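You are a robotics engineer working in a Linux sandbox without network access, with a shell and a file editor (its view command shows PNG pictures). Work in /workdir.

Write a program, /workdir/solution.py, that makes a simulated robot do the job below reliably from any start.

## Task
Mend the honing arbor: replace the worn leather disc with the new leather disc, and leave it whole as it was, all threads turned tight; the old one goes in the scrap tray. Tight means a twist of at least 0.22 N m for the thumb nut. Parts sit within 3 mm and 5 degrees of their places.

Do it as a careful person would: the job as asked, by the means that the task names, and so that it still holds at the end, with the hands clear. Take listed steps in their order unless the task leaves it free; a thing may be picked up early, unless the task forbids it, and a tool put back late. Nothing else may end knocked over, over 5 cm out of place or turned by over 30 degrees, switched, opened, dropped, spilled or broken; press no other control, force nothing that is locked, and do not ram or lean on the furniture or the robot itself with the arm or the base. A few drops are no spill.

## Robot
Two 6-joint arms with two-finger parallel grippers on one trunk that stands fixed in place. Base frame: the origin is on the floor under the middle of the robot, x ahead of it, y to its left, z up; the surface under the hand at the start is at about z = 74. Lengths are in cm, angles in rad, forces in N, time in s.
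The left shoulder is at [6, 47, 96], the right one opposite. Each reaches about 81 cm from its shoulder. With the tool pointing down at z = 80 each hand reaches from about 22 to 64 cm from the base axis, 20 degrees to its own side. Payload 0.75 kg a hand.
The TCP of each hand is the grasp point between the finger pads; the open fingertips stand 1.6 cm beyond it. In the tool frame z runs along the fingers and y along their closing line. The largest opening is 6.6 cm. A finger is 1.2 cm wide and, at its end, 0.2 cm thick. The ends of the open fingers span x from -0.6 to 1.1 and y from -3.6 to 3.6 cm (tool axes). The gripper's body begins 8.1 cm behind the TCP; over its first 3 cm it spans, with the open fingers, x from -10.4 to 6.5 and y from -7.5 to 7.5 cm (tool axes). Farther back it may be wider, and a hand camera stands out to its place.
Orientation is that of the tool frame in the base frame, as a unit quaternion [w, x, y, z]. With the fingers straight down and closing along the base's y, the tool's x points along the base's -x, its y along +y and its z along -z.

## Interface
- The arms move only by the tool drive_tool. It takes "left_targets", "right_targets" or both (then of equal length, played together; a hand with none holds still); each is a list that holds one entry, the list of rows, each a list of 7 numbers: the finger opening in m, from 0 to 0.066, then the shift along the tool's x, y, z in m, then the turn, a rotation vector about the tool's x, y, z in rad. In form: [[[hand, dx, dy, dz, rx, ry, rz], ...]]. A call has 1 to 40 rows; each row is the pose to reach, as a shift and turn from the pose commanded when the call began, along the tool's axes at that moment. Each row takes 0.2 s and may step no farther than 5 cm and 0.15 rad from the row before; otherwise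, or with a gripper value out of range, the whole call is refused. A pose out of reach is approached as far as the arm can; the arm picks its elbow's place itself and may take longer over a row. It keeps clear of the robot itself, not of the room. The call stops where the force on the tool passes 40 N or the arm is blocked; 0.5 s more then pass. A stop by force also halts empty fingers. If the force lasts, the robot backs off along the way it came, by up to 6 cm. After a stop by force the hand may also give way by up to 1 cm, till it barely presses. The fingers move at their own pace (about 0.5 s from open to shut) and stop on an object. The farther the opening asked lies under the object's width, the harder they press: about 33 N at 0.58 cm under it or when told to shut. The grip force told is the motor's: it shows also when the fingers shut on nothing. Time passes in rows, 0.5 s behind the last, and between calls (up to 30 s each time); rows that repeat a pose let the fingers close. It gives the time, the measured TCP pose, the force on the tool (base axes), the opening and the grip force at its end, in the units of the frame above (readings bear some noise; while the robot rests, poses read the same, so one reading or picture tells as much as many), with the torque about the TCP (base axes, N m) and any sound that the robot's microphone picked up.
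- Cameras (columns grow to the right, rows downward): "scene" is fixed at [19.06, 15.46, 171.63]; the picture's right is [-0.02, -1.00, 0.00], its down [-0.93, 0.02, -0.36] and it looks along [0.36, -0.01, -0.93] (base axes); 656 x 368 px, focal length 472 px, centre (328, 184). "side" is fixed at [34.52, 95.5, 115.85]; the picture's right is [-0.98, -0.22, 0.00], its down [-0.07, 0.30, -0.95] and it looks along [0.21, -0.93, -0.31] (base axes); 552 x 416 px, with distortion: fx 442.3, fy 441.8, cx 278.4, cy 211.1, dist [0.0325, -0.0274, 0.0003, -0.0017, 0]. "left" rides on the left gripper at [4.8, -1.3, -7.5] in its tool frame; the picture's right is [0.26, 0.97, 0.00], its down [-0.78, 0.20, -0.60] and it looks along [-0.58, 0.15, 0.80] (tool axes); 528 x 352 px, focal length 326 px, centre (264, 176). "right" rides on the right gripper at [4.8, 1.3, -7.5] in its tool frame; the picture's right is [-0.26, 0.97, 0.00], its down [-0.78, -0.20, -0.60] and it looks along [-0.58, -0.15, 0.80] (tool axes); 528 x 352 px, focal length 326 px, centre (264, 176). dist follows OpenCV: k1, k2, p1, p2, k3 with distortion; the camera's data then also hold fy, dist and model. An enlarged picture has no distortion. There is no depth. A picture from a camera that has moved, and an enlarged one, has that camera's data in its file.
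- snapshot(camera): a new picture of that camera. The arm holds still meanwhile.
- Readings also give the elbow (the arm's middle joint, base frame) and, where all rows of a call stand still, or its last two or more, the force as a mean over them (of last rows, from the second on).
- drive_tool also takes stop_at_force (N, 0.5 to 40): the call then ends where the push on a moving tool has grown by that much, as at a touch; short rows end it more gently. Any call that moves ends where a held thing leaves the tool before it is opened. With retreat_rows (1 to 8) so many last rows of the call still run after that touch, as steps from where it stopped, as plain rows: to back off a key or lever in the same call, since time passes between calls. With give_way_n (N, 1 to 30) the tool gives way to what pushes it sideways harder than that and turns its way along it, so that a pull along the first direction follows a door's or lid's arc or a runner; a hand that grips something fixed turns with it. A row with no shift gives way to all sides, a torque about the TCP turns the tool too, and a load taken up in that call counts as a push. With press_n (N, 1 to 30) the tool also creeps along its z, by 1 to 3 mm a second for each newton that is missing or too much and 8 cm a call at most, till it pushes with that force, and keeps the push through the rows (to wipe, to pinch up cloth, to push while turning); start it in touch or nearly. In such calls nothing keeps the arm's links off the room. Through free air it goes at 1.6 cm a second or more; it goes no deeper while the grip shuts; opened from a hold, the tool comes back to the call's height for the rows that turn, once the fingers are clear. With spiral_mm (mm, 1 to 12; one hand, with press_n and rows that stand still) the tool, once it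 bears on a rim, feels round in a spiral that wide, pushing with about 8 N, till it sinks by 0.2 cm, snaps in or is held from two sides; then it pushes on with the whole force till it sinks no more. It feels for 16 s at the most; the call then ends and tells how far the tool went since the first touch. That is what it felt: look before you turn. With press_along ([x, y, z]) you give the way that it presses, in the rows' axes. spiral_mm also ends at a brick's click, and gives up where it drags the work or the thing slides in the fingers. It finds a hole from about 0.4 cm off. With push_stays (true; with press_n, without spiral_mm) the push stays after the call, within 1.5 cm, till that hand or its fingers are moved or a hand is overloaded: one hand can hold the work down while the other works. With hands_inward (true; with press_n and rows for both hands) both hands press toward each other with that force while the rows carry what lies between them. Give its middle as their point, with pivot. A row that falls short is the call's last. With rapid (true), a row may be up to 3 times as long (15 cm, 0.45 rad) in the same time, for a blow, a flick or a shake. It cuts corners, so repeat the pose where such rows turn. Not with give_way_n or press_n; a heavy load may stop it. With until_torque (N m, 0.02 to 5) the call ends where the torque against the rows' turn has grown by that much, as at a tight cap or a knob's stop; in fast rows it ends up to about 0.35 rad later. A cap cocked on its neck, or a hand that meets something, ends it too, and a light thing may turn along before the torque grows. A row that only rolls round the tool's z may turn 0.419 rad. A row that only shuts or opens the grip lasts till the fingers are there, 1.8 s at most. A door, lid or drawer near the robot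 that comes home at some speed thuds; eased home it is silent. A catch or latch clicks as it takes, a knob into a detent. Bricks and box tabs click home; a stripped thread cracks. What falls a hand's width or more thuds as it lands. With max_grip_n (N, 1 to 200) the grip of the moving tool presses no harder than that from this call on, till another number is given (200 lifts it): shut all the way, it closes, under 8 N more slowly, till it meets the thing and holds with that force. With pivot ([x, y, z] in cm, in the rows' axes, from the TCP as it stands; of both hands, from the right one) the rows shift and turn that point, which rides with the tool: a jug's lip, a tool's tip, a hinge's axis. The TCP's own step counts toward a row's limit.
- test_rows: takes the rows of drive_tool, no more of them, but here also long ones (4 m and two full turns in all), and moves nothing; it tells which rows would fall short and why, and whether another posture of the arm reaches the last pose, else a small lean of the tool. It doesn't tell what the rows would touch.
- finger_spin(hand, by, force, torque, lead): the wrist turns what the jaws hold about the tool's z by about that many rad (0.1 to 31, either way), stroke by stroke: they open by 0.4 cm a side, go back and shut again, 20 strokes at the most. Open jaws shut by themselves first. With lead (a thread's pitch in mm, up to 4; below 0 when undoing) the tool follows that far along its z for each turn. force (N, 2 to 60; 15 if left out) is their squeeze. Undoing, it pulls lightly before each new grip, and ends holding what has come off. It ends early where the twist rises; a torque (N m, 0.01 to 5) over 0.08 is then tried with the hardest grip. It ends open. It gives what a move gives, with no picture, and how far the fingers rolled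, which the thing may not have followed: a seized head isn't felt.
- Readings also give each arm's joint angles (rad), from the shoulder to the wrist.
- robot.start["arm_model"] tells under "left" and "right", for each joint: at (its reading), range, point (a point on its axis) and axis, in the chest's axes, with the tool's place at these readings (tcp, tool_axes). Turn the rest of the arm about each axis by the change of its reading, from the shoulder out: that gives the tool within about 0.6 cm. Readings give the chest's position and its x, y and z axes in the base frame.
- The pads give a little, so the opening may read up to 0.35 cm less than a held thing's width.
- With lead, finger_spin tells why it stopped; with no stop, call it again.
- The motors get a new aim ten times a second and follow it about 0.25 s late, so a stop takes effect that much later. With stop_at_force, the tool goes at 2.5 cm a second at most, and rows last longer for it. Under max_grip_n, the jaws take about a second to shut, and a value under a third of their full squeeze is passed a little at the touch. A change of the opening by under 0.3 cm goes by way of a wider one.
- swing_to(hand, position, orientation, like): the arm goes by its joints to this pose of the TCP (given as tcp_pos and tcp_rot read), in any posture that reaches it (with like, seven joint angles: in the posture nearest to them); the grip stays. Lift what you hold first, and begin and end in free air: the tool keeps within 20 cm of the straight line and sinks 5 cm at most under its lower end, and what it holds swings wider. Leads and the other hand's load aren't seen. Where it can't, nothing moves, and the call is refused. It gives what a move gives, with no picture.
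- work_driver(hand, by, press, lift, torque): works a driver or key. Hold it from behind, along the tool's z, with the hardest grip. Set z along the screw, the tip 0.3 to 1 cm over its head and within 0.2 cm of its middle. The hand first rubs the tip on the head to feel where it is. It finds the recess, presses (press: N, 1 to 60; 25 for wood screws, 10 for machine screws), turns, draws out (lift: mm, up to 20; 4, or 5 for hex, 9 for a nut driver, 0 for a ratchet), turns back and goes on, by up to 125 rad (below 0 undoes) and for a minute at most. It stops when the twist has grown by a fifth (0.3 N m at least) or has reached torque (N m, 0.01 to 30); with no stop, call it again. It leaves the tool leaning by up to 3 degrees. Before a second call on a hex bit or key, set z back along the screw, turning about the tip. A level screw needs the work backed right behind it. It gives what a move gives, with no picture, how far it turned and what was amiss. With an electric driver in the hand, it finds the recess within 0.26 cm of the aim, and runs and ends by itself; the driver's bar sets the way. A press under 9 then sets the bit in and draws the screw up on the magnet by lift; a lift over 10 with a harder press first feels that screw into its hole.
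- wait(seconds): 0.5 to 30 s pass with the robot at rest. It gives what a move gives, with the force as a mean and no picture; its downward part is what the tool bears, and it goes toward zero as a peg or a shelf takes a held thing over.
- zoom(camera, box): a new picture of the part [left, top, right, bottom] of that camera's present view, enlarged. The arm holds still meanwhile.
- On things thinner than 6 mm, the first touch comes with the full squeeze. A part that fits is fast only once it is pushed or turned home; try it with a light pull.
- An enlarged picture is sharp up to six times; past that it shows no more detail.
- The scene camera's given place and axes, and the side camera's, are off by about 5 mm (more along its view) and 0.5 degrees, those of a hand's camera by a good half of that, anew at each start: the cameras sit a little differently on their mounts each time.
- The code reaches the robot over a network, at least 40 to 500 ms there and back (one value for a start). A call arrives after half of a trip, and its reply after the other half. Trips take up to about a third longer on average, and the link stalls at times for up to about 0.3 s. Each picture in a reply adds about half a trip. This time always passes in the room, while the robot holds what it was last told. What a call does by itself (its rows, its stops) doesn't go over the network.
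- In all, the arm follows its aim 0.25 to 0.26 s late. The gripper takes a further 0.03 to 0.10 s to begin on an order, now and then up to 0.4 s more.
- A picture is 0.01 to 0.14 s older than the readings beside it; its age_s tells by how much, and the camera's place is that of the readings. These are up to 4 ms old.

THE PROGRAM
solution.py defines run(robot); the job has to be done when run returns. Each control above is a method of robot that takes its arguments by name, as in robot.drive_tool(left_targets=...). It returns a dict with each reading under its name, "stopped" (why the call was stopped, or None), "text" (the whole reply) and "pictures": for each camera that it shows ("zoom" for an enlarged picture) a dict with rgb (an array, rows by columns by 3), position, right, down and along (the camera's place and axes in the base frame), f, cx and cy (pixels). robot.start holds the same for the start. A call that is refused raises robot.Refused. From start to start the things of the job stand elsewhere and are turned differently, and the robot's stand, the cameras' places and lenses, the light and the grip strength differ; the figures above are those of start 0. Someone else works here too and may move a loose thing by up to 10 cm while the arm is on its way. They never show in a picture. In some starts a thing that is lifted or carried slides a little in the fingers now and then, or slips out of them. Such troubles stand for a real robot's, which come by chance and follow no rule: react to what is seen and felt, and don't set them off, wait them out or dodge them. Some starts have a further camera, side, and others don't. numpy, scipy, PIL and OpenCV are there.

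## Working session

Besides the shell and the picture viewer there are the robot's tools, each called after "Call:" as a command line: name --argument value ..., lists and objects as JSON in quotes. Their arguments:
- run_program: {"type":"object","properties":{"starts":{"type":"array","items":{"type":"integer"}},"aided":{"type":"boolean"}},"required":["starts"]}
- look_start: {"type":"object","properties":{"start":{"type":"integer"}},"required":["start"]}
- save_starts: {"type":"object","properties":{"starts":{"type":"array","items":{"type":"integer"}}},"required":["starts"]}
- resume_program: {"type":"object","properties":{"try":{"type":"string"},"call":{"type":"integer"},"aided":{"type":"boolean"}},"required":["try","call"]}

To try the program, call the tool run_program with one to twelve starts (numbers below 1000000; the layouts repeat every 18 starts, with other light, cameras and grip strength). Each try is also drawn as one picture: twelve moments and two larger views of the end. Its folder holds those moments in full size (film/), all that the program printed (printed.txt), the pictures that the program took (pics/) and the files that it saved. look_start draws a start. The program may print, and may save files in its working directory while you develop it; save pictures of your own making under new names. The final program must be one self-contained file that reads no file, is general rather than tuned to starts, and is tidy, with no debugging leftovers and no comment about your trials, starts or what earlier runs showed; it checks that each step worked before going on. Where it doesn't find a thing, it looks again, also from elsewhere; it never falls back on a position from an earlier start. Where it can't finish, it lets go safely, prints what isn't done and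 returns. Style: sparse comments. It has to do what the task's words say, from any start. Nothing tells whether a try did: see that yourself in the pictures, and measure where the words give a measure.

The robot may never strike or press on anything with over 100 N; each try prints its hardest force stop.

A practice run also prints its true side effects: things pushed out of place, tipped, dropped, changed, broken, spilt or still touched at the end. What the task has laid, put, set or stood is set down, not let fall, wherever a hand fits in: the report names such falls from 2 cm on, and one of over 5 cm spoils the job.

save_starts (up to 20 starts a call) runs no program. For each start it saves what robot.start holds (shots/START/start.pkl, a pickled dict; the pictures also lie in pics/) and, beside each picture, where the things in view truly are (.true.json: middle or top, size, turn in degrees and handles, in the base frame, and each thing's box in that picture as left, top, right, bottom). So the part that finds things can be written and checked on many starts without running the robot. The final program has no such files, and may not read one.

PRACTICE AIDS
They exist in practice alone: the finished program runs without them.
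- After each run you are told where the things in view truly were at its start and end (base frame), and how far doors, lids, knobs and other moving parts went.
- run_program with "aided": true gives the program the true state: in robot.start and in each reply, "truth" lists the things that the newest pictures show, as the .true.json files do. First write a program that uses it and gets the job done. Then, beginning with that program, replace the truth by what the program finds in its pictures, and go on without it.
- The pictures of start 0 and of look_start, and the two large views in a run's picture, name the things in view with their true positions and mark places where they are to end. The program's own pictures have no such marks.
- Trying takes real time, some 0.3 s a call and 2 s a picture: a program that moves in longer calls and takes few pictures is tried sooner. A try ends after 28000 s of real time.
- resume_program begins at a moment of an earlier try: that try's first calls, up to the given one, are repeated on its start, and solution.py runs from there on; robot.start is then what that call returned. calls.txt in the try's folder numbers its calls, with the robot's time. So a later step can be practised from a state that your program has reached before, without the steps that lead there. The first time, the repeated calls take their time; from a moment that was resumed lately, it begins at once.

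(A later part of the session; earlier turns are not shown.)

View /workdir/dev/scene0.png

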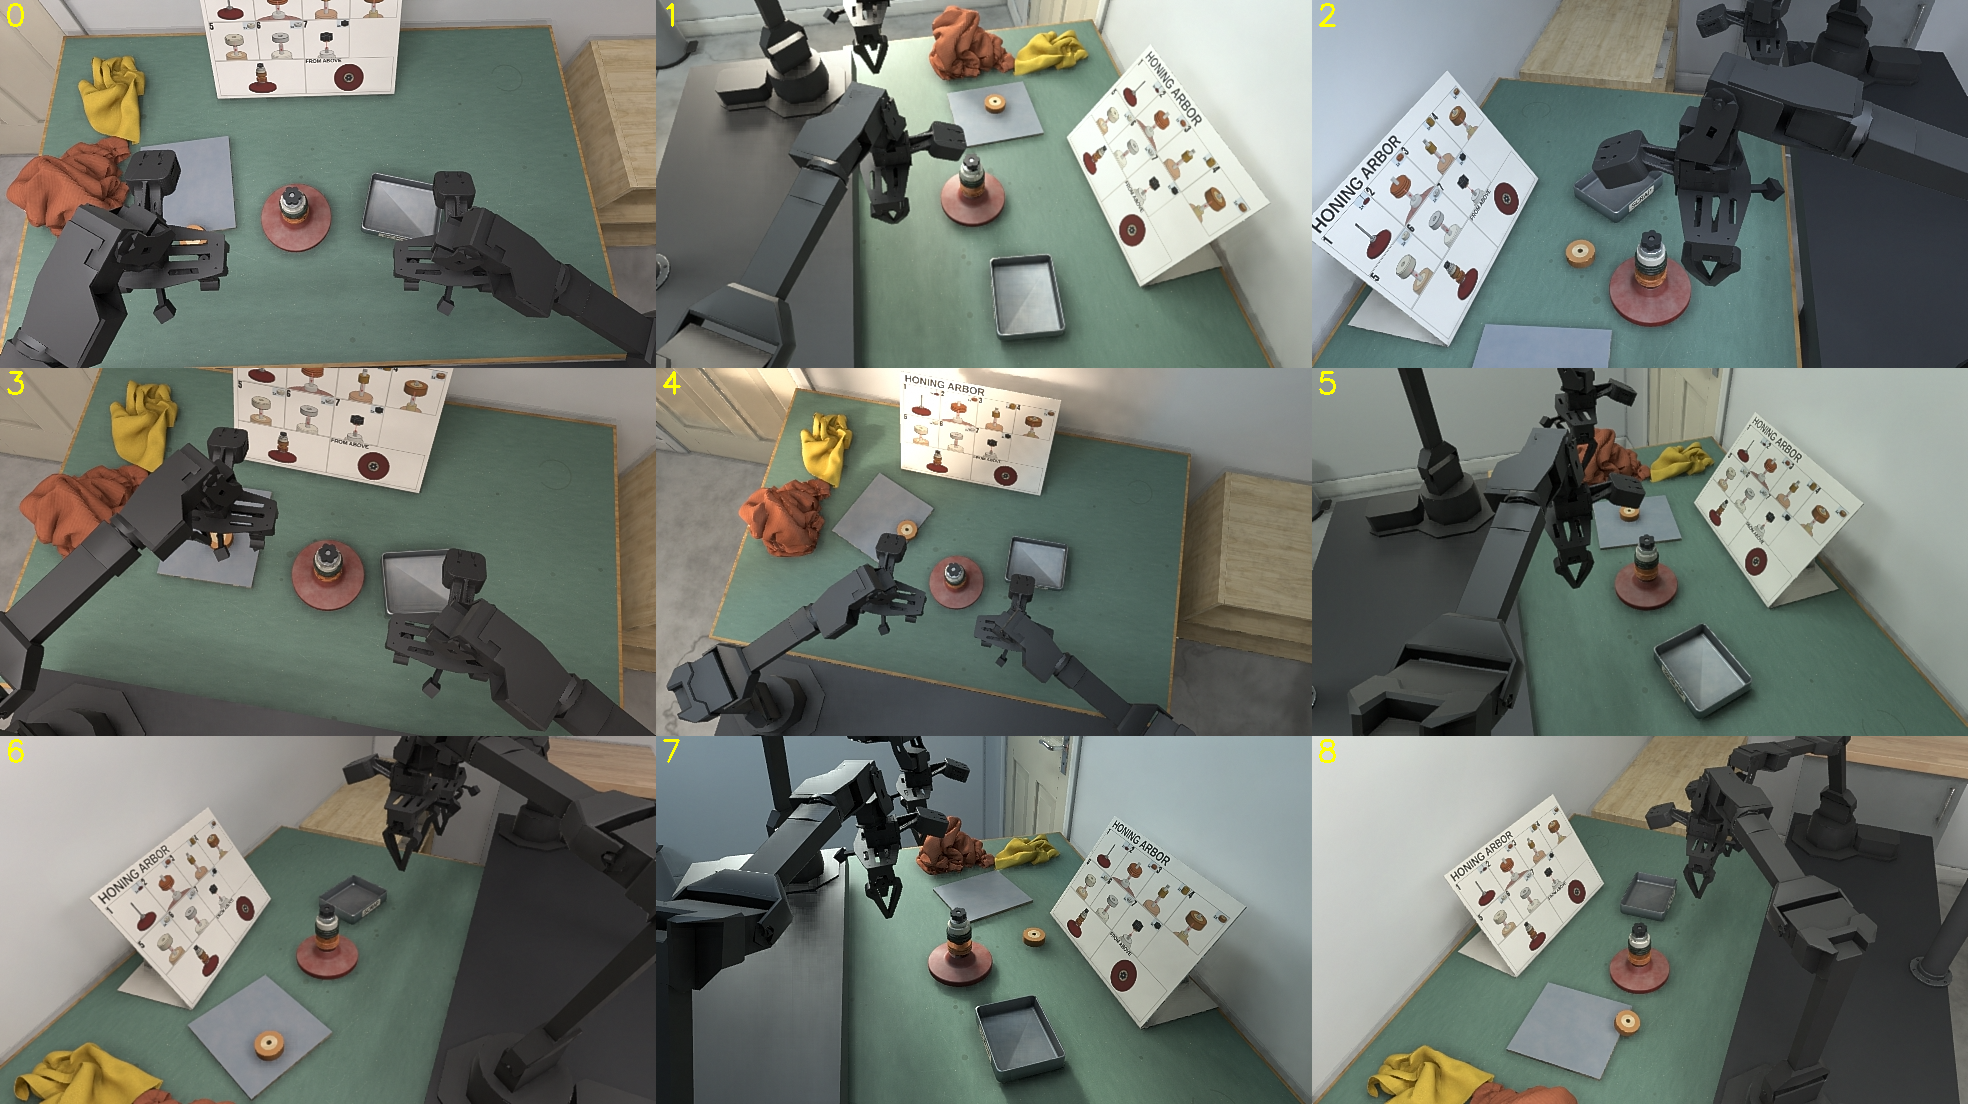

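View /workdir/dev/scene1.png

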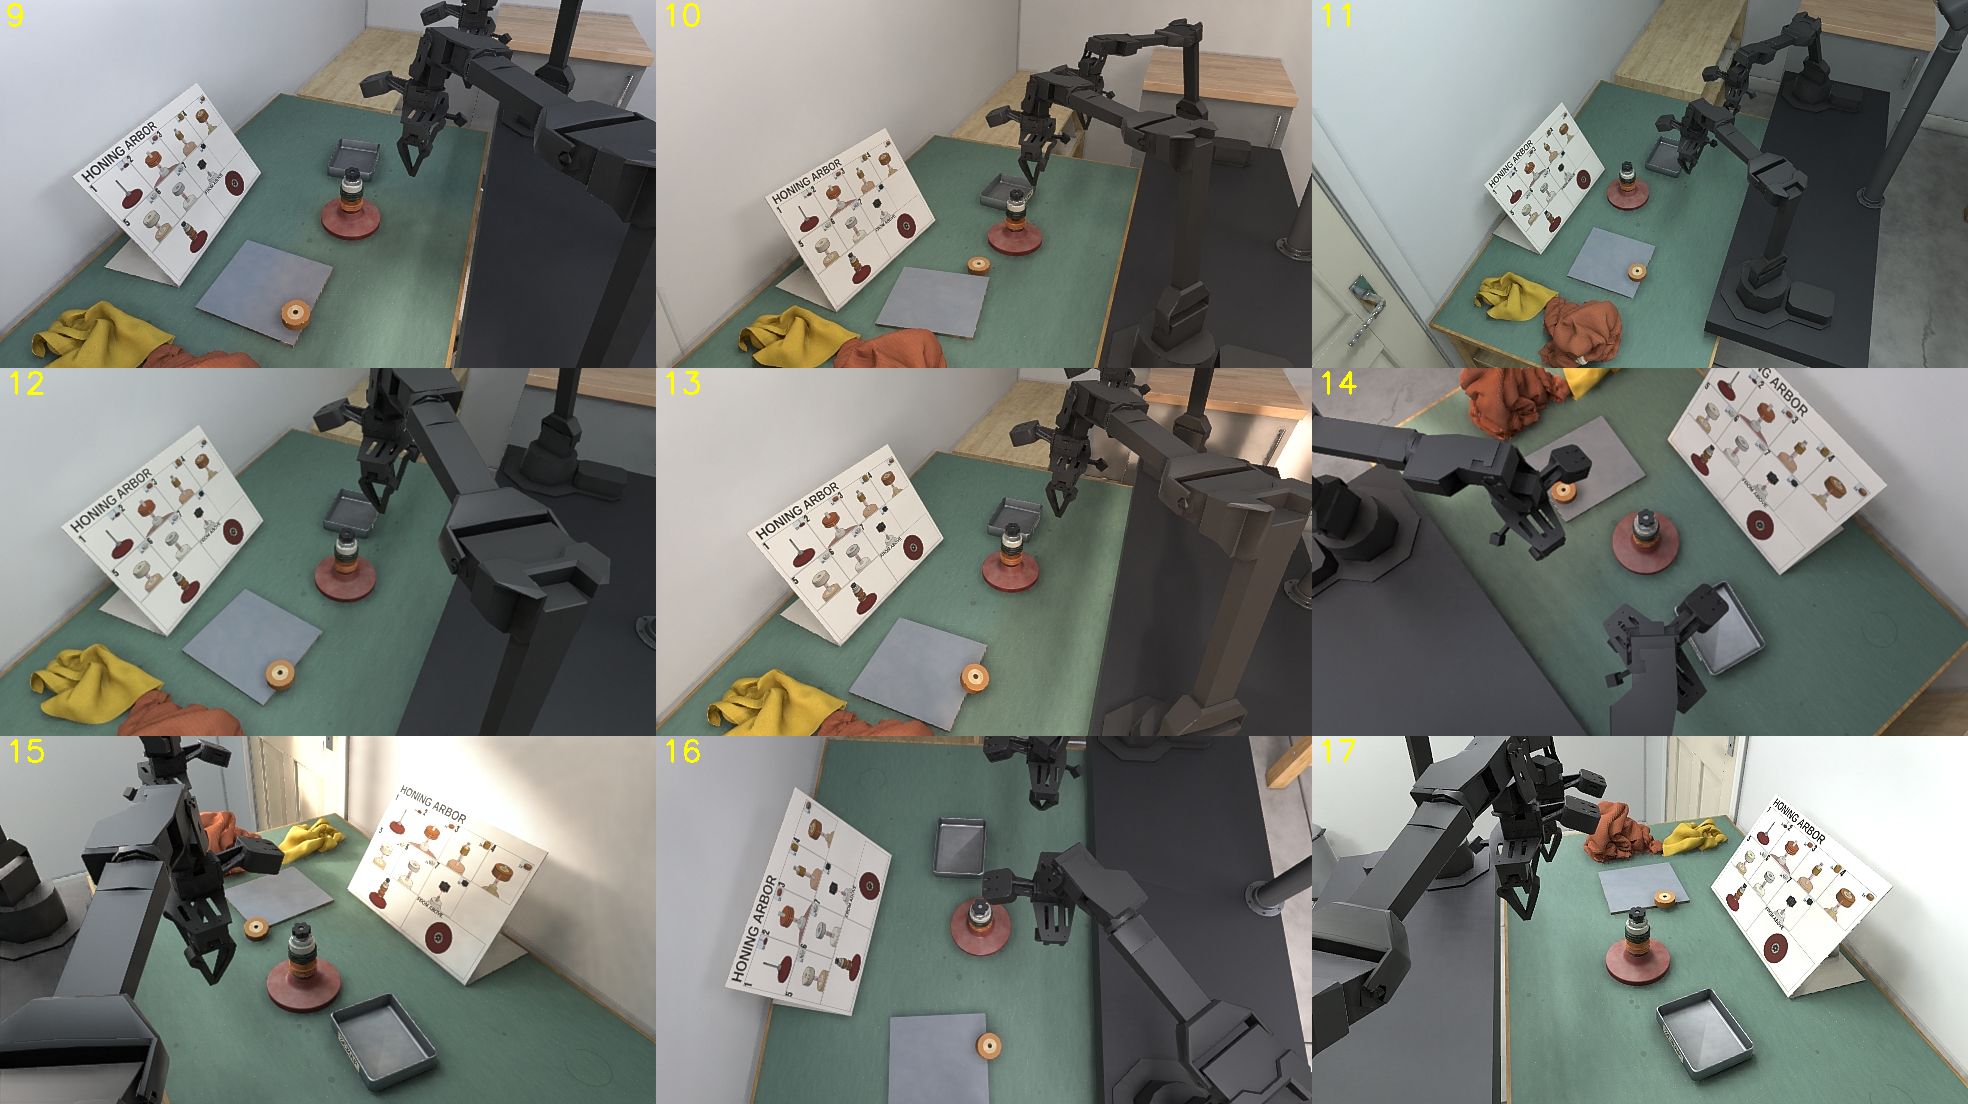

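View /workdir/dev/side0.png

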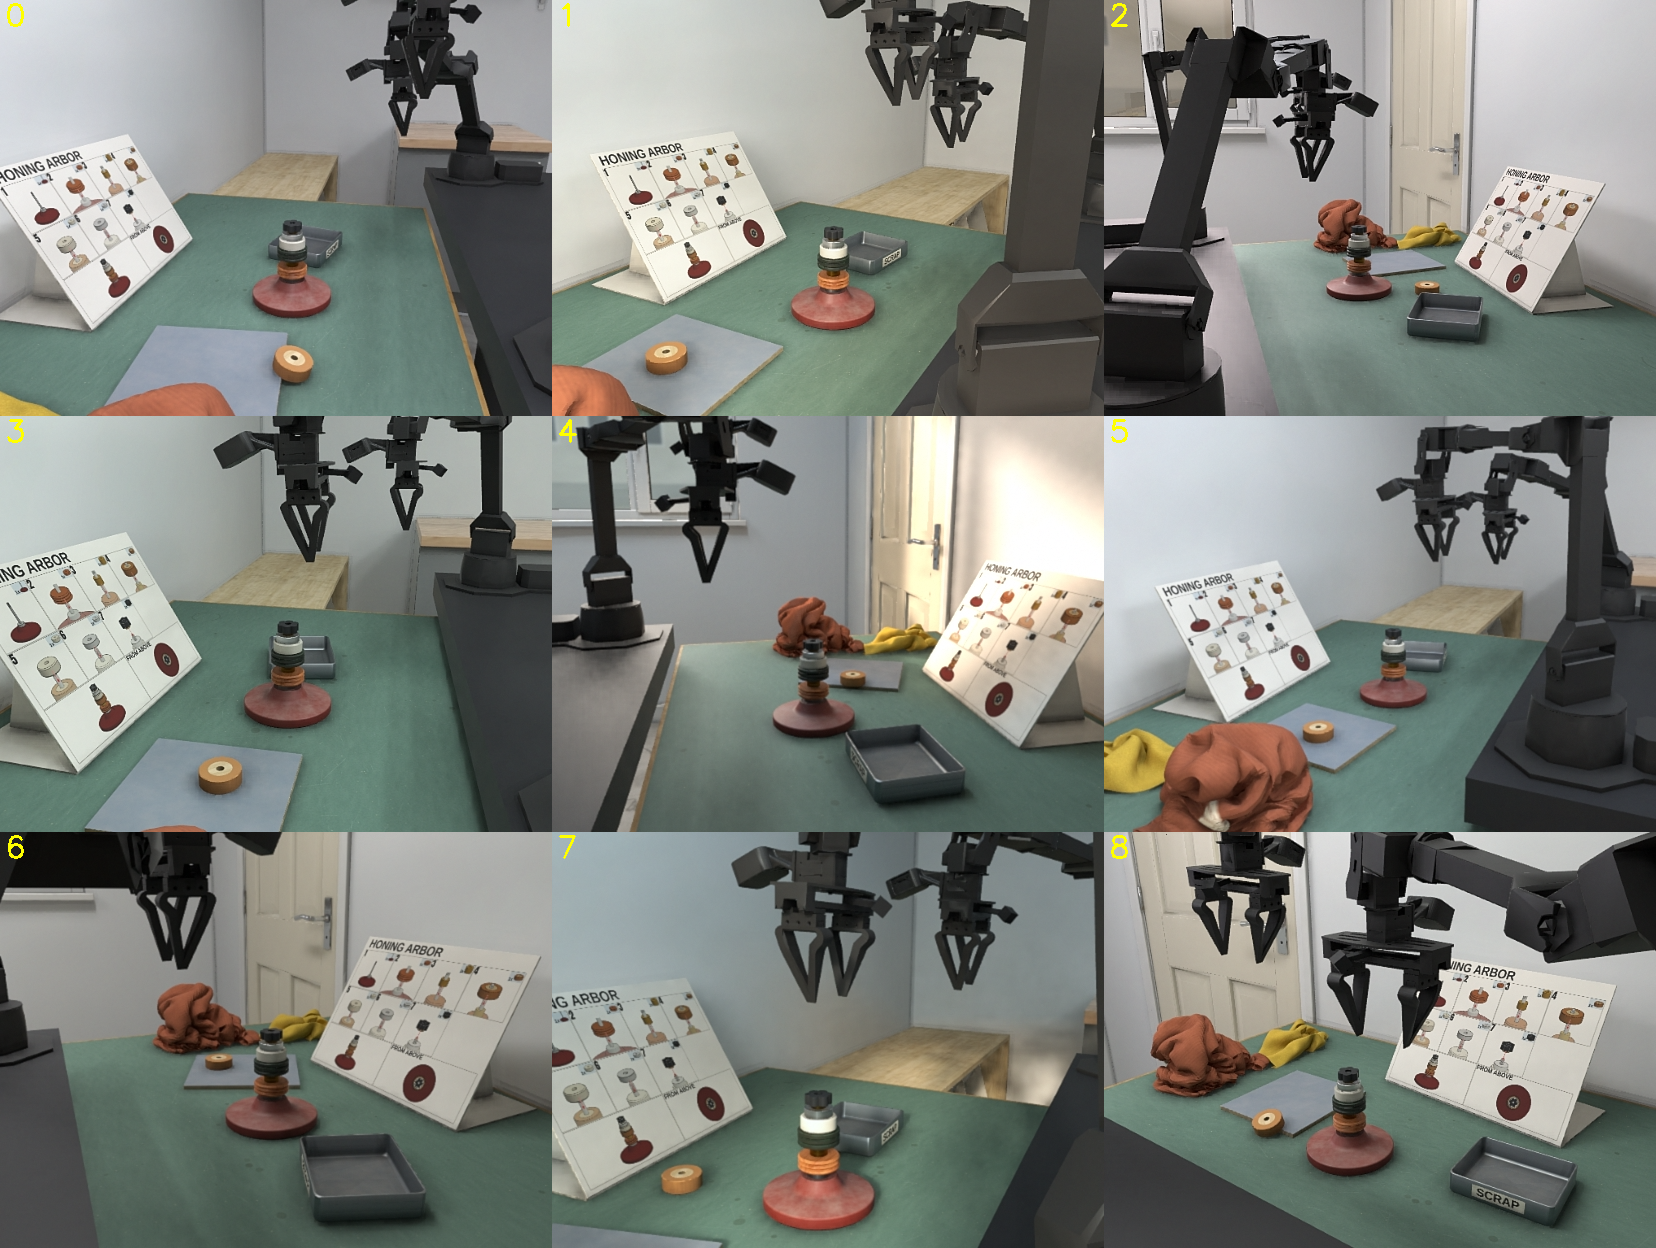

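View /workdir/dev/left0.png

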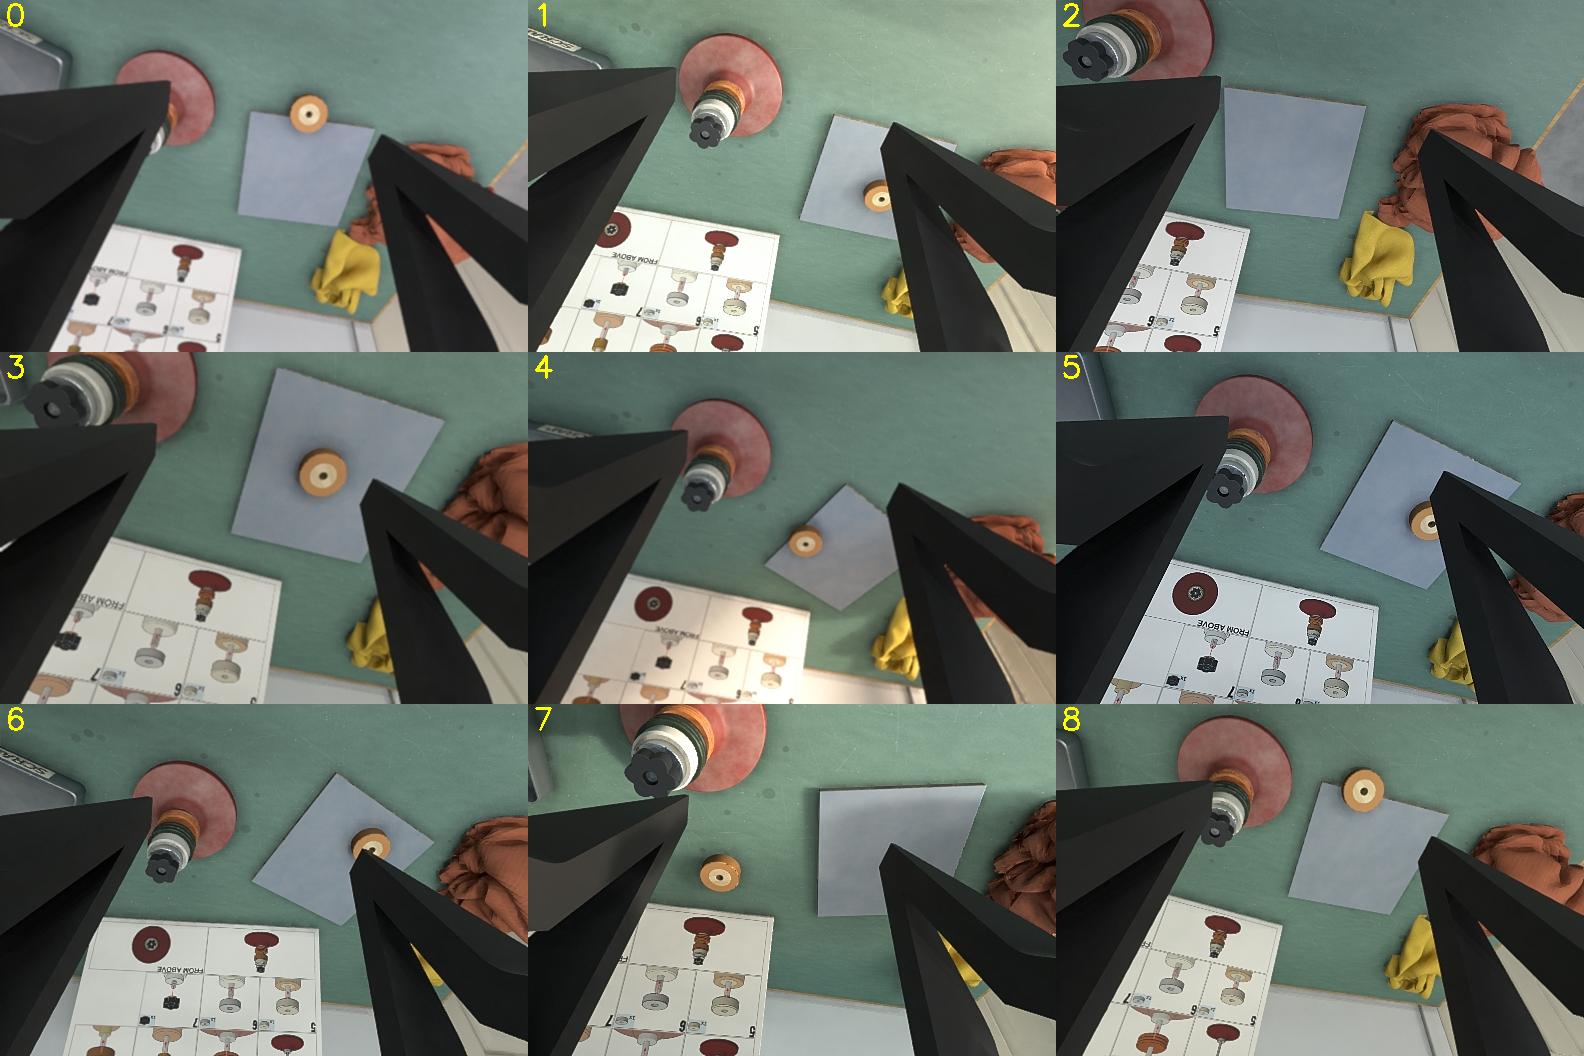

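```bash
cd /workdir; cat > solution.py <<'E'
import numpy as np
def run(robot):
    s=robot.start
    print(s.keys()); print(s.get('truth'))
    r=robot.zoom(camera='side',box=[0,130,215,340]); print(r['text']); print({k:v for k,v in r['pictures']['zoom'].items() if k!='rgb'}, r['pictures']['zoom']['rgb'].shape)
    r=robot.zoom(camera='side',box=[200,250,340,400]); print(r.keys())
    r=robot.zoom(camera='left',box=[70,0,220,110]); print({k:v for k,v in r['pictures']['zoom'].items() if k!='rgb'}, r['pictures']['zoom']['rgb'].shape)
    r=robot.drive_tool(left_targets=[[[0.066,0,0.01*i,0,0,0,0] for i in range(1,4)]]); print(r['text']); print(r.keys(), r['pictures'].keys())
    r=robot.snapshot(camera='left'); print(r['text']); print(r.keys())
    r=robot.wait(seconds=1); print(r['text'])
    r=robot.test_rows(left_targets=[[[0.066,-0.1*i,0,0,0,0,0] for i in range(1,6)]]); print(r)
    print(dir(robot))
E
```

```text
(no output)
```

Call:
run_program --starts '[7]' --aided true

```text
start 7: the program ran to its end; ended at 5 s after 7 calls; force stops 0; side effects: none; picture: runs/002_start7/film.png
truly, at the start (base frame, cm): arbor foot middle [42.7, 10.9, 81.5], turned -88.0 degrees; reeded disc middle [42.7, 10.9, 80.1], turned -88.0 degrees; brass spacer middle [42.7, 10.9, 81.8], turned -88.0 degrees; leather disc middle [62.4, 15.7, 75.0], turned 108.0 degrees; felt disc middle [42.7, 10.9, 85.5], turned -88.0 degrees; flange middle [42.7, 10.9, 86.9], turned -88.0 degrees; thumb nut middle [42.7, 10.9, 88.4], turned -88.0 degrees; worn leather disc middle [42.7, 10.9, 83.6], turned -88.0 degrees; scrap tray top [49.1, -13.6, 74.4], turned -88.0 degrees; scrap tray middle [49.1, -13.6, 75.7], turned -88.0 degrees; disc board middle [54.5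, 38.6, 74.4], turned -74.0 degrees
truly, at the end (base frame, cm): arbor foot middle [42.7, 10.9, 81.5], turned -88.0 degrees; reeded disc middle [42.7, 10.9, 80.1], turned -88.0 degrees; brass spacer middle [42.7, 10.9, 81.8], turned -88.0 degrees; leather disc middle [62.4, 15.7, 75.0], turned 108.0 degrees; felt disc middle [42.7, 10.9, 85.5], turned -88.0 degrees; flange middle [42.7, 10.9, 86.9], turned -88.0 degrees; thumb nut middle [42.7, 10.9, 88.4], turned -88.0 degrees; worn leather disc middle [42.7, 10.9, 83.6], turned -88.0 degrees; scrap tray top [49.1, -13.6, 74.4], turned -88.0 degrees; scrap tray middle [49.1, -13.6, 75.7], turned -88.0 degrees; disc board middle [54.5, 38.6, 74.4], turned -74.0 degrees
01]
right_gripper_width: 6.61
right_gripper_force: 0.0
right_joint angles: [1.08, 0.454, 0.0, 0.983, 0.0, 1.719, 1.079]
right_elbow: [14.71, -30.92, 120.1]
chest position: [-0.02, 0.01, 96.0]
chest axes: [[1.0, 0.0, 0.0], [0.0, 1.0, 0.0], [0.0, 0.0, 1.0]]
{'stopped': None, 'text': 'left hand would fall short: row 2, 3, 4, 5 (row 2: the arm is stretched; short by 3.0 cm and 0.0 rad; no clear posture reaches the last pose from here)', 'left hand would fall short': 'row 2, 3, 4, 5 (row 2: the arm is stretched; short by 3.0 cm and 0.0 rad; no clear posture reaches the last pose from here)', 'truth': [{'name': 'arbor foot', 'centre': [42.7, 10.9, 81.5], 'size': [15.0, 15.0, 14.9], 'yaw': -88.0, 'tilt': 0, 'foot_top_z': [74.0, 88.9]}, {'name': 'reeded disc', 'centre': [42.7, 10.9, 80.1], 'size': [5.8, 5.8, 1.8], 'yaw': -88.0, 'tilt': 0, 'foot_top_z': [79.2, 81.0]}, {'name': 'brass spacer', 'centre': [42.7, 10.9, 81.8], 'size': [2.4, 2.4, 1.6], 'yaw': -88.0, 'tilt': 0, 'foot_top_z': [81.0, 82.6]}, {'name': 'leather disc', 'centre': [62.4, 15.7, 75.0], 'size':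 [5.6, 5.6, 2.0], 'yaw': 108.0, 'tilt': 0, 'foot_top_z': [74.0, 76.0]}, {'name': 'felt disc', 'centre': [42.7, 10.9, 85.5], 'size': [4.8, 4.8, 1.8], 'yaw': -88.0, 'tilt': 0, 'foot_top_z': [84.6, 86.4]}, {'name': 'flange', 'centre': [42.7, 10.9, 86.9], 'size': [3.8, 3.8, 1.1], 'yaw': -88.0, 'tilt': 0, 'foot_top_z': [86.4, 87.5]}, {'name': 'thumb nut', 'centre': [42.7, 10.9, 88.4], 'size': [3.4, 3.4, 1.8], 'yaw': -88.0, 'tilt': 0, 'foot_top_z': [87.5, 89.3]}, {'name': 'worn leather disc', 'centre': [42.7, 10.9, 83.6], 'size': [5.6, 5.6, 2.0], 'yaw': -88.0, 'tilt': 0, 'foot_top_z': [82.6, 84.6]}, {'name': 'scrap tray', 'top': [49.1, -13.6, 74.4], 'size': [15.4, 12.4], 'yaw': -88.0}, {'name': 'scrap tray', 'centre': [49.1, -13.6, 75.7], 'size': [16.0, 13.0, 3.5], 'yaw': -88.0, 'tilt': 0, 'foot_top_z': [74.0, 77.5]}, {'name': 'disc board', 'centre': [54.5, 38.6, 74.4], 'size': [20.0, 22.0, 0.9], 'yaw': -74.0, 'tilt': 0, 'foot_top_z': [74.0, 74.9]}], 'pictures': {}}
['Refused', '__class__', '__delattr__', '__dict__', '__dir__', '__doc__', '__eq__', '__firstlineno__', '__format__', '__ge__', '__getattr__', '__getattribute__', '__getstate__', '__gt__', '__hash__', '__init__', '__init_subclass__', '__le__', '__lt__', '__module__', '__ne__', '__new__', '__reduce__', '__reduce_ex__', '__repr__', '__setattr__', '__sizeof__', '__static_attributes__', '__str__', '__subclasshook__', '__weakref__', '_answer', '_n', 'start']
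```

```bash
cd /workdir; ls runs runs/002_start7 runs/002_start7/*/; cut -c1-400 runs/002_start7/printed.txt | head -75; cat runs/002_start7/calls.txt
```

```text
runs:
002_start7

runs/002_start7:
calls.txt
film
film.png
pics
printed.txt
solution.py

runs/002_start7/film/:
00_0s.png
01_0s.png
02_0s.png
03_0s.png
04_0s.png
05_0s.png
06_5s.png
07_5s.png
08_5s.png
09_5s.png
10_5s.png
11_5s.png

runs/002_start7/pics/:
000_left.json
000_left.png
000_right.json
000_right.png
000_scene.json
000_scene.png
000_side.json
000_side.png
001_zoom.json
001_zoom.png
002_zoom.json
002_zoom.png
003_zoom.json
003_zoom.png
005_left.json
005_left.png
dict_keys(['stopped', 'text', 'time', 'left_tcp_pos', 'left_tcp_rot', 'left_wrist_force', 'left_moment', 'left_gripper_width', 'left_gripper_force', 'left_joint angles', 'left_elbow', 'right_tcp_pos', 'right_tcp_rot', 'right_wrist_force', 'right_moment', 'right_gripper_width', 'right_gripper_force', 'right_joint angles', 'right_elbow', 'chest position', 'chest axes', 'truth', 'pictures', 'arm_mode
[{'name': 'arbor foot', 'centre': [42.7, 10.9, 81.5], 'size': [15.0, 15.0, 14.9], 'yaw': -88.0, 'tilt': 0, 'foot_top_z': [74.0, 88.9]}, {'name': 'reeded disc', 'centre': [42.7, 10.9, 80.1], 'size': [5.8, 5.8, 1.8], 'yaw': -88.0, 'tilt': 0, 'foot_top_z': [79.2, 81.0]}, {'name': 'brass spacer', 'centre': [42.7, 10.9, 81.8], 'size': [2.4, 2.4, 1.6], 'yaw': -88.0, 'tilt': 0, 'foot_top_z': [81.0, 82.6]
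1.99 times; it has an f, cx and cy of its own
{'position': array([  8.58,  71.02, 110.1 ]), 'right': array([-0.8769, -0.4807,  0.    ]), 'down': array([-0.0929,  0.1696, -0.9811]), 'along': array([ 0.4716, -0.8604, -0.1934]), 'f': 1108.6, 'cx': 555.1, 'cy': 161.2, 'age_s': 0.099} (417, 552, 3)
dict_keys(['stopped', 'text', '2.79 times; it has an f, cx and cy of its own', 'truth', 'pictures'])
{'position': array([ 31.77,  19.07, 112.05]), 'right': array([-0.2548,  0.967 ,  0.0087]), 'down': array([0.7807, 0.2005, 0.5919]), 'along': array([ 0.5706,  0.1576, -0.806 ]), 'f': 1044.1, 'cx': 644.8, 'cy': 563.2, 'age_s': 0.032} (352, 528, 3)
time: 2.4
left_tcp_pos: [36.69, 23.15, 104.02]
left_tcp_rot: [-0.012, 0.001, 1.0, 0.01]
left_wrist_force: [4.5, -4.5, 1.7]
left_moment: [0.1, 0.11, -0.03]
left_gripper_width: 6.62
left_gripper_force: 0.0
left_joint angles: [0.661, 0.12, 0.0, 1.487, 0.0, 1.566, 0.658]
left_elbow: [13.44, 41.18, 125.12]
right_tcp_pos: [28.65, -4.69, 104.41]
right_tcp_rot: [-0.003, -0.001, 1.0, -0.006]
right_wrist_force: [0.9, 0.9, 0.8]
right_moment: [-0.01, 0.07, -0.01]
right_gripper_width: 6.61
right_gripper_force: 0.0
right_joint angles: [1.08, 0.454, 0.0, 0.983, 0.0, 1.719, 1.079]
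right_elbow: [14.71, -30.92, 120.1]
left joints allow a turn about the tool's z of: [3.665, -2.269]
chest position: [-0.02, 0.01, 96.0]
chest axes: [[1.0, 0.0, 0.0], [0.0, 1.0, 0.0], [0.0, 0.0, 1.0]]
dict_keys(['stopped', 'text', 'time', 'left_tcp_pos', 'left_tcp_rot', 'left_wrist_force', 'left_moment', 'left_gripper_width', 'left_gripper_force', 'left_joint angles', 'left_elbow', 'right_tcp_pos', 'right_tcp_rot', 'right_wrist_force', 'right_moment', 'right_gripper_width', 'right_gripper_force', 'right_joint angles', 'right_elbow', "left joints allow a turn about the tool's z of", 'chest posit
taken
dict_keys(['stopped', 'text', 'taken', 'truth', 'pictures'])
time: 4.5
left_tcp_pos: [36.68, 23.24, 104.03]
left_tcp_rot: [-0.012, 0.0, 1.0, 0.009]
left_wrist_force: [4.8, -3.9, 1.6]
left_mean force: [4.69, -3.73, 1.45]
left_moment: [0.09, 0.08, 0.03]
left_gripper_width: 6.62
left_gripper_force: 0.0
left_joint angles: [0.66, 0.117, 0.0, 1.491, 0.0, 1.566, 0.658]
left_elbow: [13.31, 41.24, 125.02]
right_tcp_pos: [28.65, -4.68, 104.42]
right_tcp_rot: [-0.003, -0.001, 1.0, -0.005]
right_wrist_force: [0.3, -0.2, 0.0]
right_mean force: [0.21, 0.16, 0.19]
right_moment: [-0.04, 0.08, -0.01]
right_gripper_width: 6.61
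right_gripper_force: 0.0
right_joint angles: [1.08, 0.454, 0.0, 0.983, 0.0, 1.719, 1.079]
right_elbow: [14.71, -30.92, 120.1]
chest position: [-0.02, 0.01, 96.0]
chest axes: [[1.0, 0.0, 0.0], [0.0, 1.0, 0.0], [0.0, 0.0, 1.0]]
{'stopped': None, 'text': 'left hand would fall short: row 2, 3, 4, 5 (row 2: the arm is stretched; short by 3.0 cm and 0.0 rad; no clear posture reaches the last pose from here)', 'left hand would fall short': 'row 2, 3, 4, 5 (row 2: the arm is stretched; short by 3.0 cm and 0.0 rad; no clear posture reaches the last pose from here)', 'truth': [{'name': 'arbor foot', 'centre': [42.7, 10.9, 81.5],
['Refused', '__class__', '__delattr__', '__dict__', '__dir__', '__doc__', '__eq__', '__firstlineno__', '__format__', '__ge__', '__getattr__', '__getattribute__', '__getstate__', '__gt__', '__hash__', '__init__', '__init_subclass__', '__le__', '__lt__', '__module__', '__ne__', '__new__', '__reduce__', '__reduce_ex__', '__repr__', '__setattr__', '__sizeof__', '__static_attributes__', '__str__', '__s
1 0.1 s zoom
2 0.6 s zoom
3 1.0 s zoom
4 2.4 s drive_tool
5 2.7 s snapshot
6 4.5 s wait
7 4.8 s test_rows
```

```bash
cd /workdir; cat > devlib.py <<'E'
import numpy as np, pickle, os
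from scipy.spatial.transform import Rotation as Rot
DOWN=np.diag([-1.,1,-1])
def q2R(q): return Rot.from_quat([q[1],q[2],q[3],q[0]]).as_matrix()
def Rz(a): return Rot.from_rotvec([0,0,a]).as_matrix()
def RV(v): return Rot.from_rotvec(v).as_matrix()
class Dev:
    def __init__(s,robot):
        s.r=robot; s.last=robot.start; s.log=[]; s.grip={'left':6.6,'right':6.6}; s.n=0
        s.truth={}
        s.upd(robot.start)
    def upd(s,r):
        for t in r.get('truth',[]):
            if 'centre' in t: s.truth[t['name']]=t
        if 'left_tcp_pos' in r: s.last=r
    def call(s,name,**k):
        r=getattr(s.r,name)(**k); s.upd(r); s.n+=1
        s.log.append((name,k,r))
        return r
    def pose(s,h='left'): return np.array(s.last[h+'_tcp_pos']),q2R(s.last[h+'_tcp_rot'])
    def show(s,tag='',h='left'):
        r=s.last; print(s.n,tag,r['time'],r[h+'_tcp_pos'],r[h+'_tcp_rot'],'F',r[h+'_wrist_force'],'M',r[h+'_moment'],'w',r[h+'_gripper_width'],r[h+'_gripper_force'],r[h+'_joint angles'],r['stopped'])
    def rel(s,dp,dr=(0,0,0),h='left',step=2.5,hold=0,**k):
        p,R=s.pose(h); d=R.T@np.array(dp,float); w=R.T@np.array(dr,float)
        n=int(max(1,np.ceil(np.linalg.norm(d)/step),np.ceil(np.linalg.norm(w)/0.14)))
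        rows=[[s.grip[h]/100,*(d*min(i,n)/n/100),*(w*min(i,n)/n)] for i in range(1,n+1+hold)]
        return s.call('drive_tool',**{h+'_targets':[[[float(x) for x in r] for r in rows]]},**k)
    def goto(s,p1,R1,h='left',it=1,**k):
        for _ in range(it):
            p,R=s.pose(h)
            r=s.rel(np.array(p1)-p,Rot.from_matrix(R1@R.T).as_rotvec(),h,**k)
        return r
    def save(s): pickle.dump((s.r.start,s.log),open('log.pkl','wb'))
E
cat > solution.py <<'E'
import numpy as np, os, sys
from devlib import *
def run(robot):
    print(os.getcwd(), os.listdir('.'))
    d=Dev(robot)
    a=np.array(d.truth['arbor foot']['centre'])
    d.call('zoom',camera='side',box=[246,213,338,282])
    d.call('zoom',camera='side',box=[246,255,338,324])
    d.call('zoom',camera='side',box=[246,330,338,399])
    for z in (104,98,93):
        d.goto([a[0]+1,a[1],z],DOWN,it=2,hold=2); d.show()
        d.call('snapshot',camera='left')
    d.call('zoom',camera='left',box=[132,0,396,176])
    for yaw in (-0.8,-1.6,0.8,1.6):
        d.goto([a[0],a[1],94],Rz(yaw)@DOWN,it=1,hold=2); d.show()
        d.call('snapshot',camera='left')
    d.goto([a[0],a[1],94],Rz(-0.55)@RV([0,-0.4,0])@DOWN,it=1,hold=2); d.show()
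    d.call('snapshot',camera='left')
    d.save()
E
```

```text
(no output)
```

Call:
run_program --starts '[0]' --aided true

```text
start 0: the program crashed; ended at 0 s after 0 calls; force stops 0; side effects: none; picture: runs/003_start0/film.png
truly, at the start (base frame, cm): arbor foot middle [48.2, 21.4, 81.5], turned -91.0 degrees; reeded disc middle [48.2, 21.4, 80.1], turned -91.0 degrees; brass spacer middle [48.2, 21.4, 81.8], turned -91.0 degrees; leather disc middle [44.0, 42.8, 75.6], turned 67.0 degrees; felt disc middle [48.2, 21.4, 85.5], turned -91.0 degrees; flange middle [48.2, 21.4, 86.9], turned -91.0 degrees; thumb nut middle [48.2, 21.4, 88.4], turned -91.0 degrees; worn leather disc middle [48.2, 21.4, 83.6], turned -91.0 degrees; scrap tray top [49.1, -1.3, 74.4], turned -104.0 degrees; scrap tray middle [49.1, -1.3, 75.7], turned -104.0 degrees
truly, at the end (base frame, cm): arbor foot middle [48.2, 21.4, 81.5], turned -91.0 degrees; reeded disc middle [48.2, 21.4, 80.1], turned -91.0 degrees; brass spacer middle [48.2, 21.4, 81.8], turned -91.0 degrees; leather disc middle [44.0, 42.8, 75.6], turned 67.0 degrees; felt disc middle [48.2, 21.4, 85.5], turned -91.0 degrees; flange middle [48.2, 21.4, 86.9], turned -91.0 degrees; thumb nut middle [48.2, 21.4, 88.4], turned -91.0 degrees; worn leather disc middle [48.2, 21.4, 83.6], turned -91.0 degrees; scrap tray top [49.1, -1.3, 74.4], turned -104.0 degrees; scrap tray middle [49.1, -1.3, 75.7], turned -104.0 degrees
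Traceback (most recent call last):
  File "solution.py", line 2, in <module>
    from devlib import *
ModuleNotFoundError: No module named 'devlib'
```

```bash
cd /workdir; mv devlib.py dev/; grep -v "devlib\|getcwd" solution.py > dev/e1.py; cat dev/devlib.py dev/e1.py > solution.py
```

```text
(no output)
```

Call:
run_program --starts '[0]' --aided true

```text
start 0: the program ran to its end; ended at 30 s after 23 calls; force stops 0; side effects: none; picture: runs/004_start0/film.png
truly, at the start (base frame, cm): arbor foot middle [48.2, 21.4, 81.5], turned -91.0 degrees; reeded disc middle [48.2, 21.4, 80.1], turned -91.0 degrees; brass spacer middle [48.2, 21.4, 81.8], turned -91.0 degrees; leather disc middle [44.0, 42.8, 75.6], turned 67.0 degrees; felt disc middle [48.2, 21.4, 85.5], turned -91.0 degrees; flange middle [48.2, 21.4, 86.9], turned -91.0 degrees; thumb nut middle [48.2, 21.4, 88.4], turned -91.0 degrees; worn leather disc middle [48.2, 21.4, 83.6], turned -91.0 degrees; scrap tray top [49.1, -1.3, 74.4], turned -104.0 degrees; scrap tray middle [49.1, -1.3, 75.7], turned -104.0 degrees
truly, at the end (base frame, cm): arbor foot middle [48.2, 21.4, 81.5], turned -91.0 degrees; reeded disc middle [48.2, 21.4, 80.1], turned -91.0 degrees; brass spacer middle [48.2, 21.4, 81.8], turned -91.0 degrees; leather disc middle [44.0, 42.8, 75.6], turned 67.0 degrees; felt disc middle [48.2, 21.4, 85.5], turned -91.0 degrees; flange middle [48.2, 21.4, 86.9], turned -91.0 degrees; thumb nut middle [48.2, 21.4, 88.4], turned -91.0 degrees; worn leather disc middle [48.2, 21.4, 83.6], turned -91.0 degrees; scrap tray top [49.1, -1.3, 74.4], turned -104.0 degrees; scrap tray middle [49.1, -1.3, 75.7], turned -104.0 degrees; disc board middle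 [56.1, 45.5, 74.4], turned -83.0 degrees; arbor leaflet middle [88.0, 19.0, 87.3], turned -90.0 degrees
5  5.5 [49.3, 21.3, 104.01] [0.0, 0.002, 1.0, 0.001] F [-7.6, 4.7, -4.1] M [-0.08, -0.11, -0.02] w 6.6 0.2 [0.536, 0.559, 0.0, 0.822, 0.0, 1.765, 0.532] None
8  8.9 [49.19, 21.32, 97.53] [-0.005, -0.002, 1.0, 0.0] F [7.4, -5.0, 1.9] M [0.05, 0.14, 0.04] w 6.6 0.1 [0.534, 0.538, 0.0, 1.075, 0.005, 1.539, 0.538] None
11  12.1 [49.26, 21.43, 93.74] [0.007, 0.0, 1.0, -0.002] F [-2.4, 1.9, -0.6] M [-0.04, -0.04, -0.04] w 6.6 0.0 [0.534, 0.534, 0.0, 1.206, -0.002, 1.388, 0.532] None
14  15.0 [48.29, 21.35, 92.9] [-0.009, 0.388, 0.921, 0.0] F [4.5, -1.7, -0.1] M [0.03, -0.04, 0.01] w 6.6 0.1 [0.545, 0.534, 0.0, 1.236, 0.002, 1.389, -0.255] None
16  17.6 [48.15, 21.41, 93.58] [-0.004, 0.716, 0.698, -0.001] F [5.7, -3.5, -0.5] M [-0.01, -0.06, 0.0] w 6.6 0.1 [0.546, 0.517, 0.0, 1.241, -0.002, 1.391, -1.049] None
18  22.7 [48.08, 21.42, 93.94] [-0.001, -0.384, 0.924, 0.002] F [4.5, -3.6, -0.7] M [0.05, 0.11, -0.03] w 6.6 0.1 [0.546, 0.51, 0.0, 1.243, 0.0, 1.395, 1.333] None
20  25.3 [48.19, 21.33, 94.16] [-0.001, 0.718, -0.696, 0.002] F [4.7, -2.9, -0.4] M [0.06, 0.12, 0.02] w 6.6 0.0 [0.546, 0.506, 0.0, 1.239, 0.0, 1.391, 2.147] None
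22  29.9 [48.18, 21.29, 94.16] [0.192, 0.263, 0.944, -0.055] F [6.1, -3.3, 0.2] M [0.11, 0.15, -0.01] w 6.6 0.0 [0.546, 0.267, 0.0, 1.674, 0.002, 0.801, 0.002] None
```

```bash
cd /workdir; ls runs/*0/ runs/004*/pics; cat > dev/mont.py <<'E'
import sys,cv2,numpy as np,os
def mont(files,out,cols=3,scale=1.0):
    ims=[]
    for f in files:
        im=cv2.imread(f) if isinstance(f,str) else f
        if ims: im=cv2.resize(im,ims[0].shape[1::-1],interpolation=cv2.INTER_AREA)
        else: im=cv2.resize(im,None,fx=scale,fy=scale,interpolation=cv2.INTER_AREA if scale<1 else cv2.INTER_CUBIC)
        if isinstance(f,str): cv2.putText(im,os.path.basename(f)[:-4],(4,16),0,0.55,(0,255,255),1)
        ims.append(im)
    while len(ims)%cols: ims.append(np.zeros_like(ims[0]))
    cv2.imwrite(out,np.vstack([np.hstack(ims[i:i+cols]) for i in range(0,len(ims),cols)]))
if __name__=='__main__': mont(sys.argv[3:],'/workdir/dev/m.png',int(sys.argv[1]),float(sys.argv[2]))
E
python3 dev/mont.py 3 1 runs/004*/pics/0{0[1-9],[1-9]?}*.png
```

```text
runs/003_start0/:
film
film.png
pics
printed.txt
solution.py

runs/004_start0/:
calls.txt
film
film.png
log.pkl
pics
printed.txt
solution.py

runs/004_start0/pics:
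000_left.json
000_left.png
000_right.json
000_right.png
000_scene.json
000_scene.png
000_side.json
000_side.png
001_zoom.json
001_zoom.png
002_zoom.json
002_zoom.png
003_zoom.json
003_zoom.png
007_left.json
007_left.png
010_left.json
010_left.png
014_left.json
014_left.png
015_zoom.json
015_zoom.png
017_left.json
017_left.png
020_left.json
020_left.png
023_left.json
023_left.png
025_left.json
025_left.png
028_left.json
028_left.png
```

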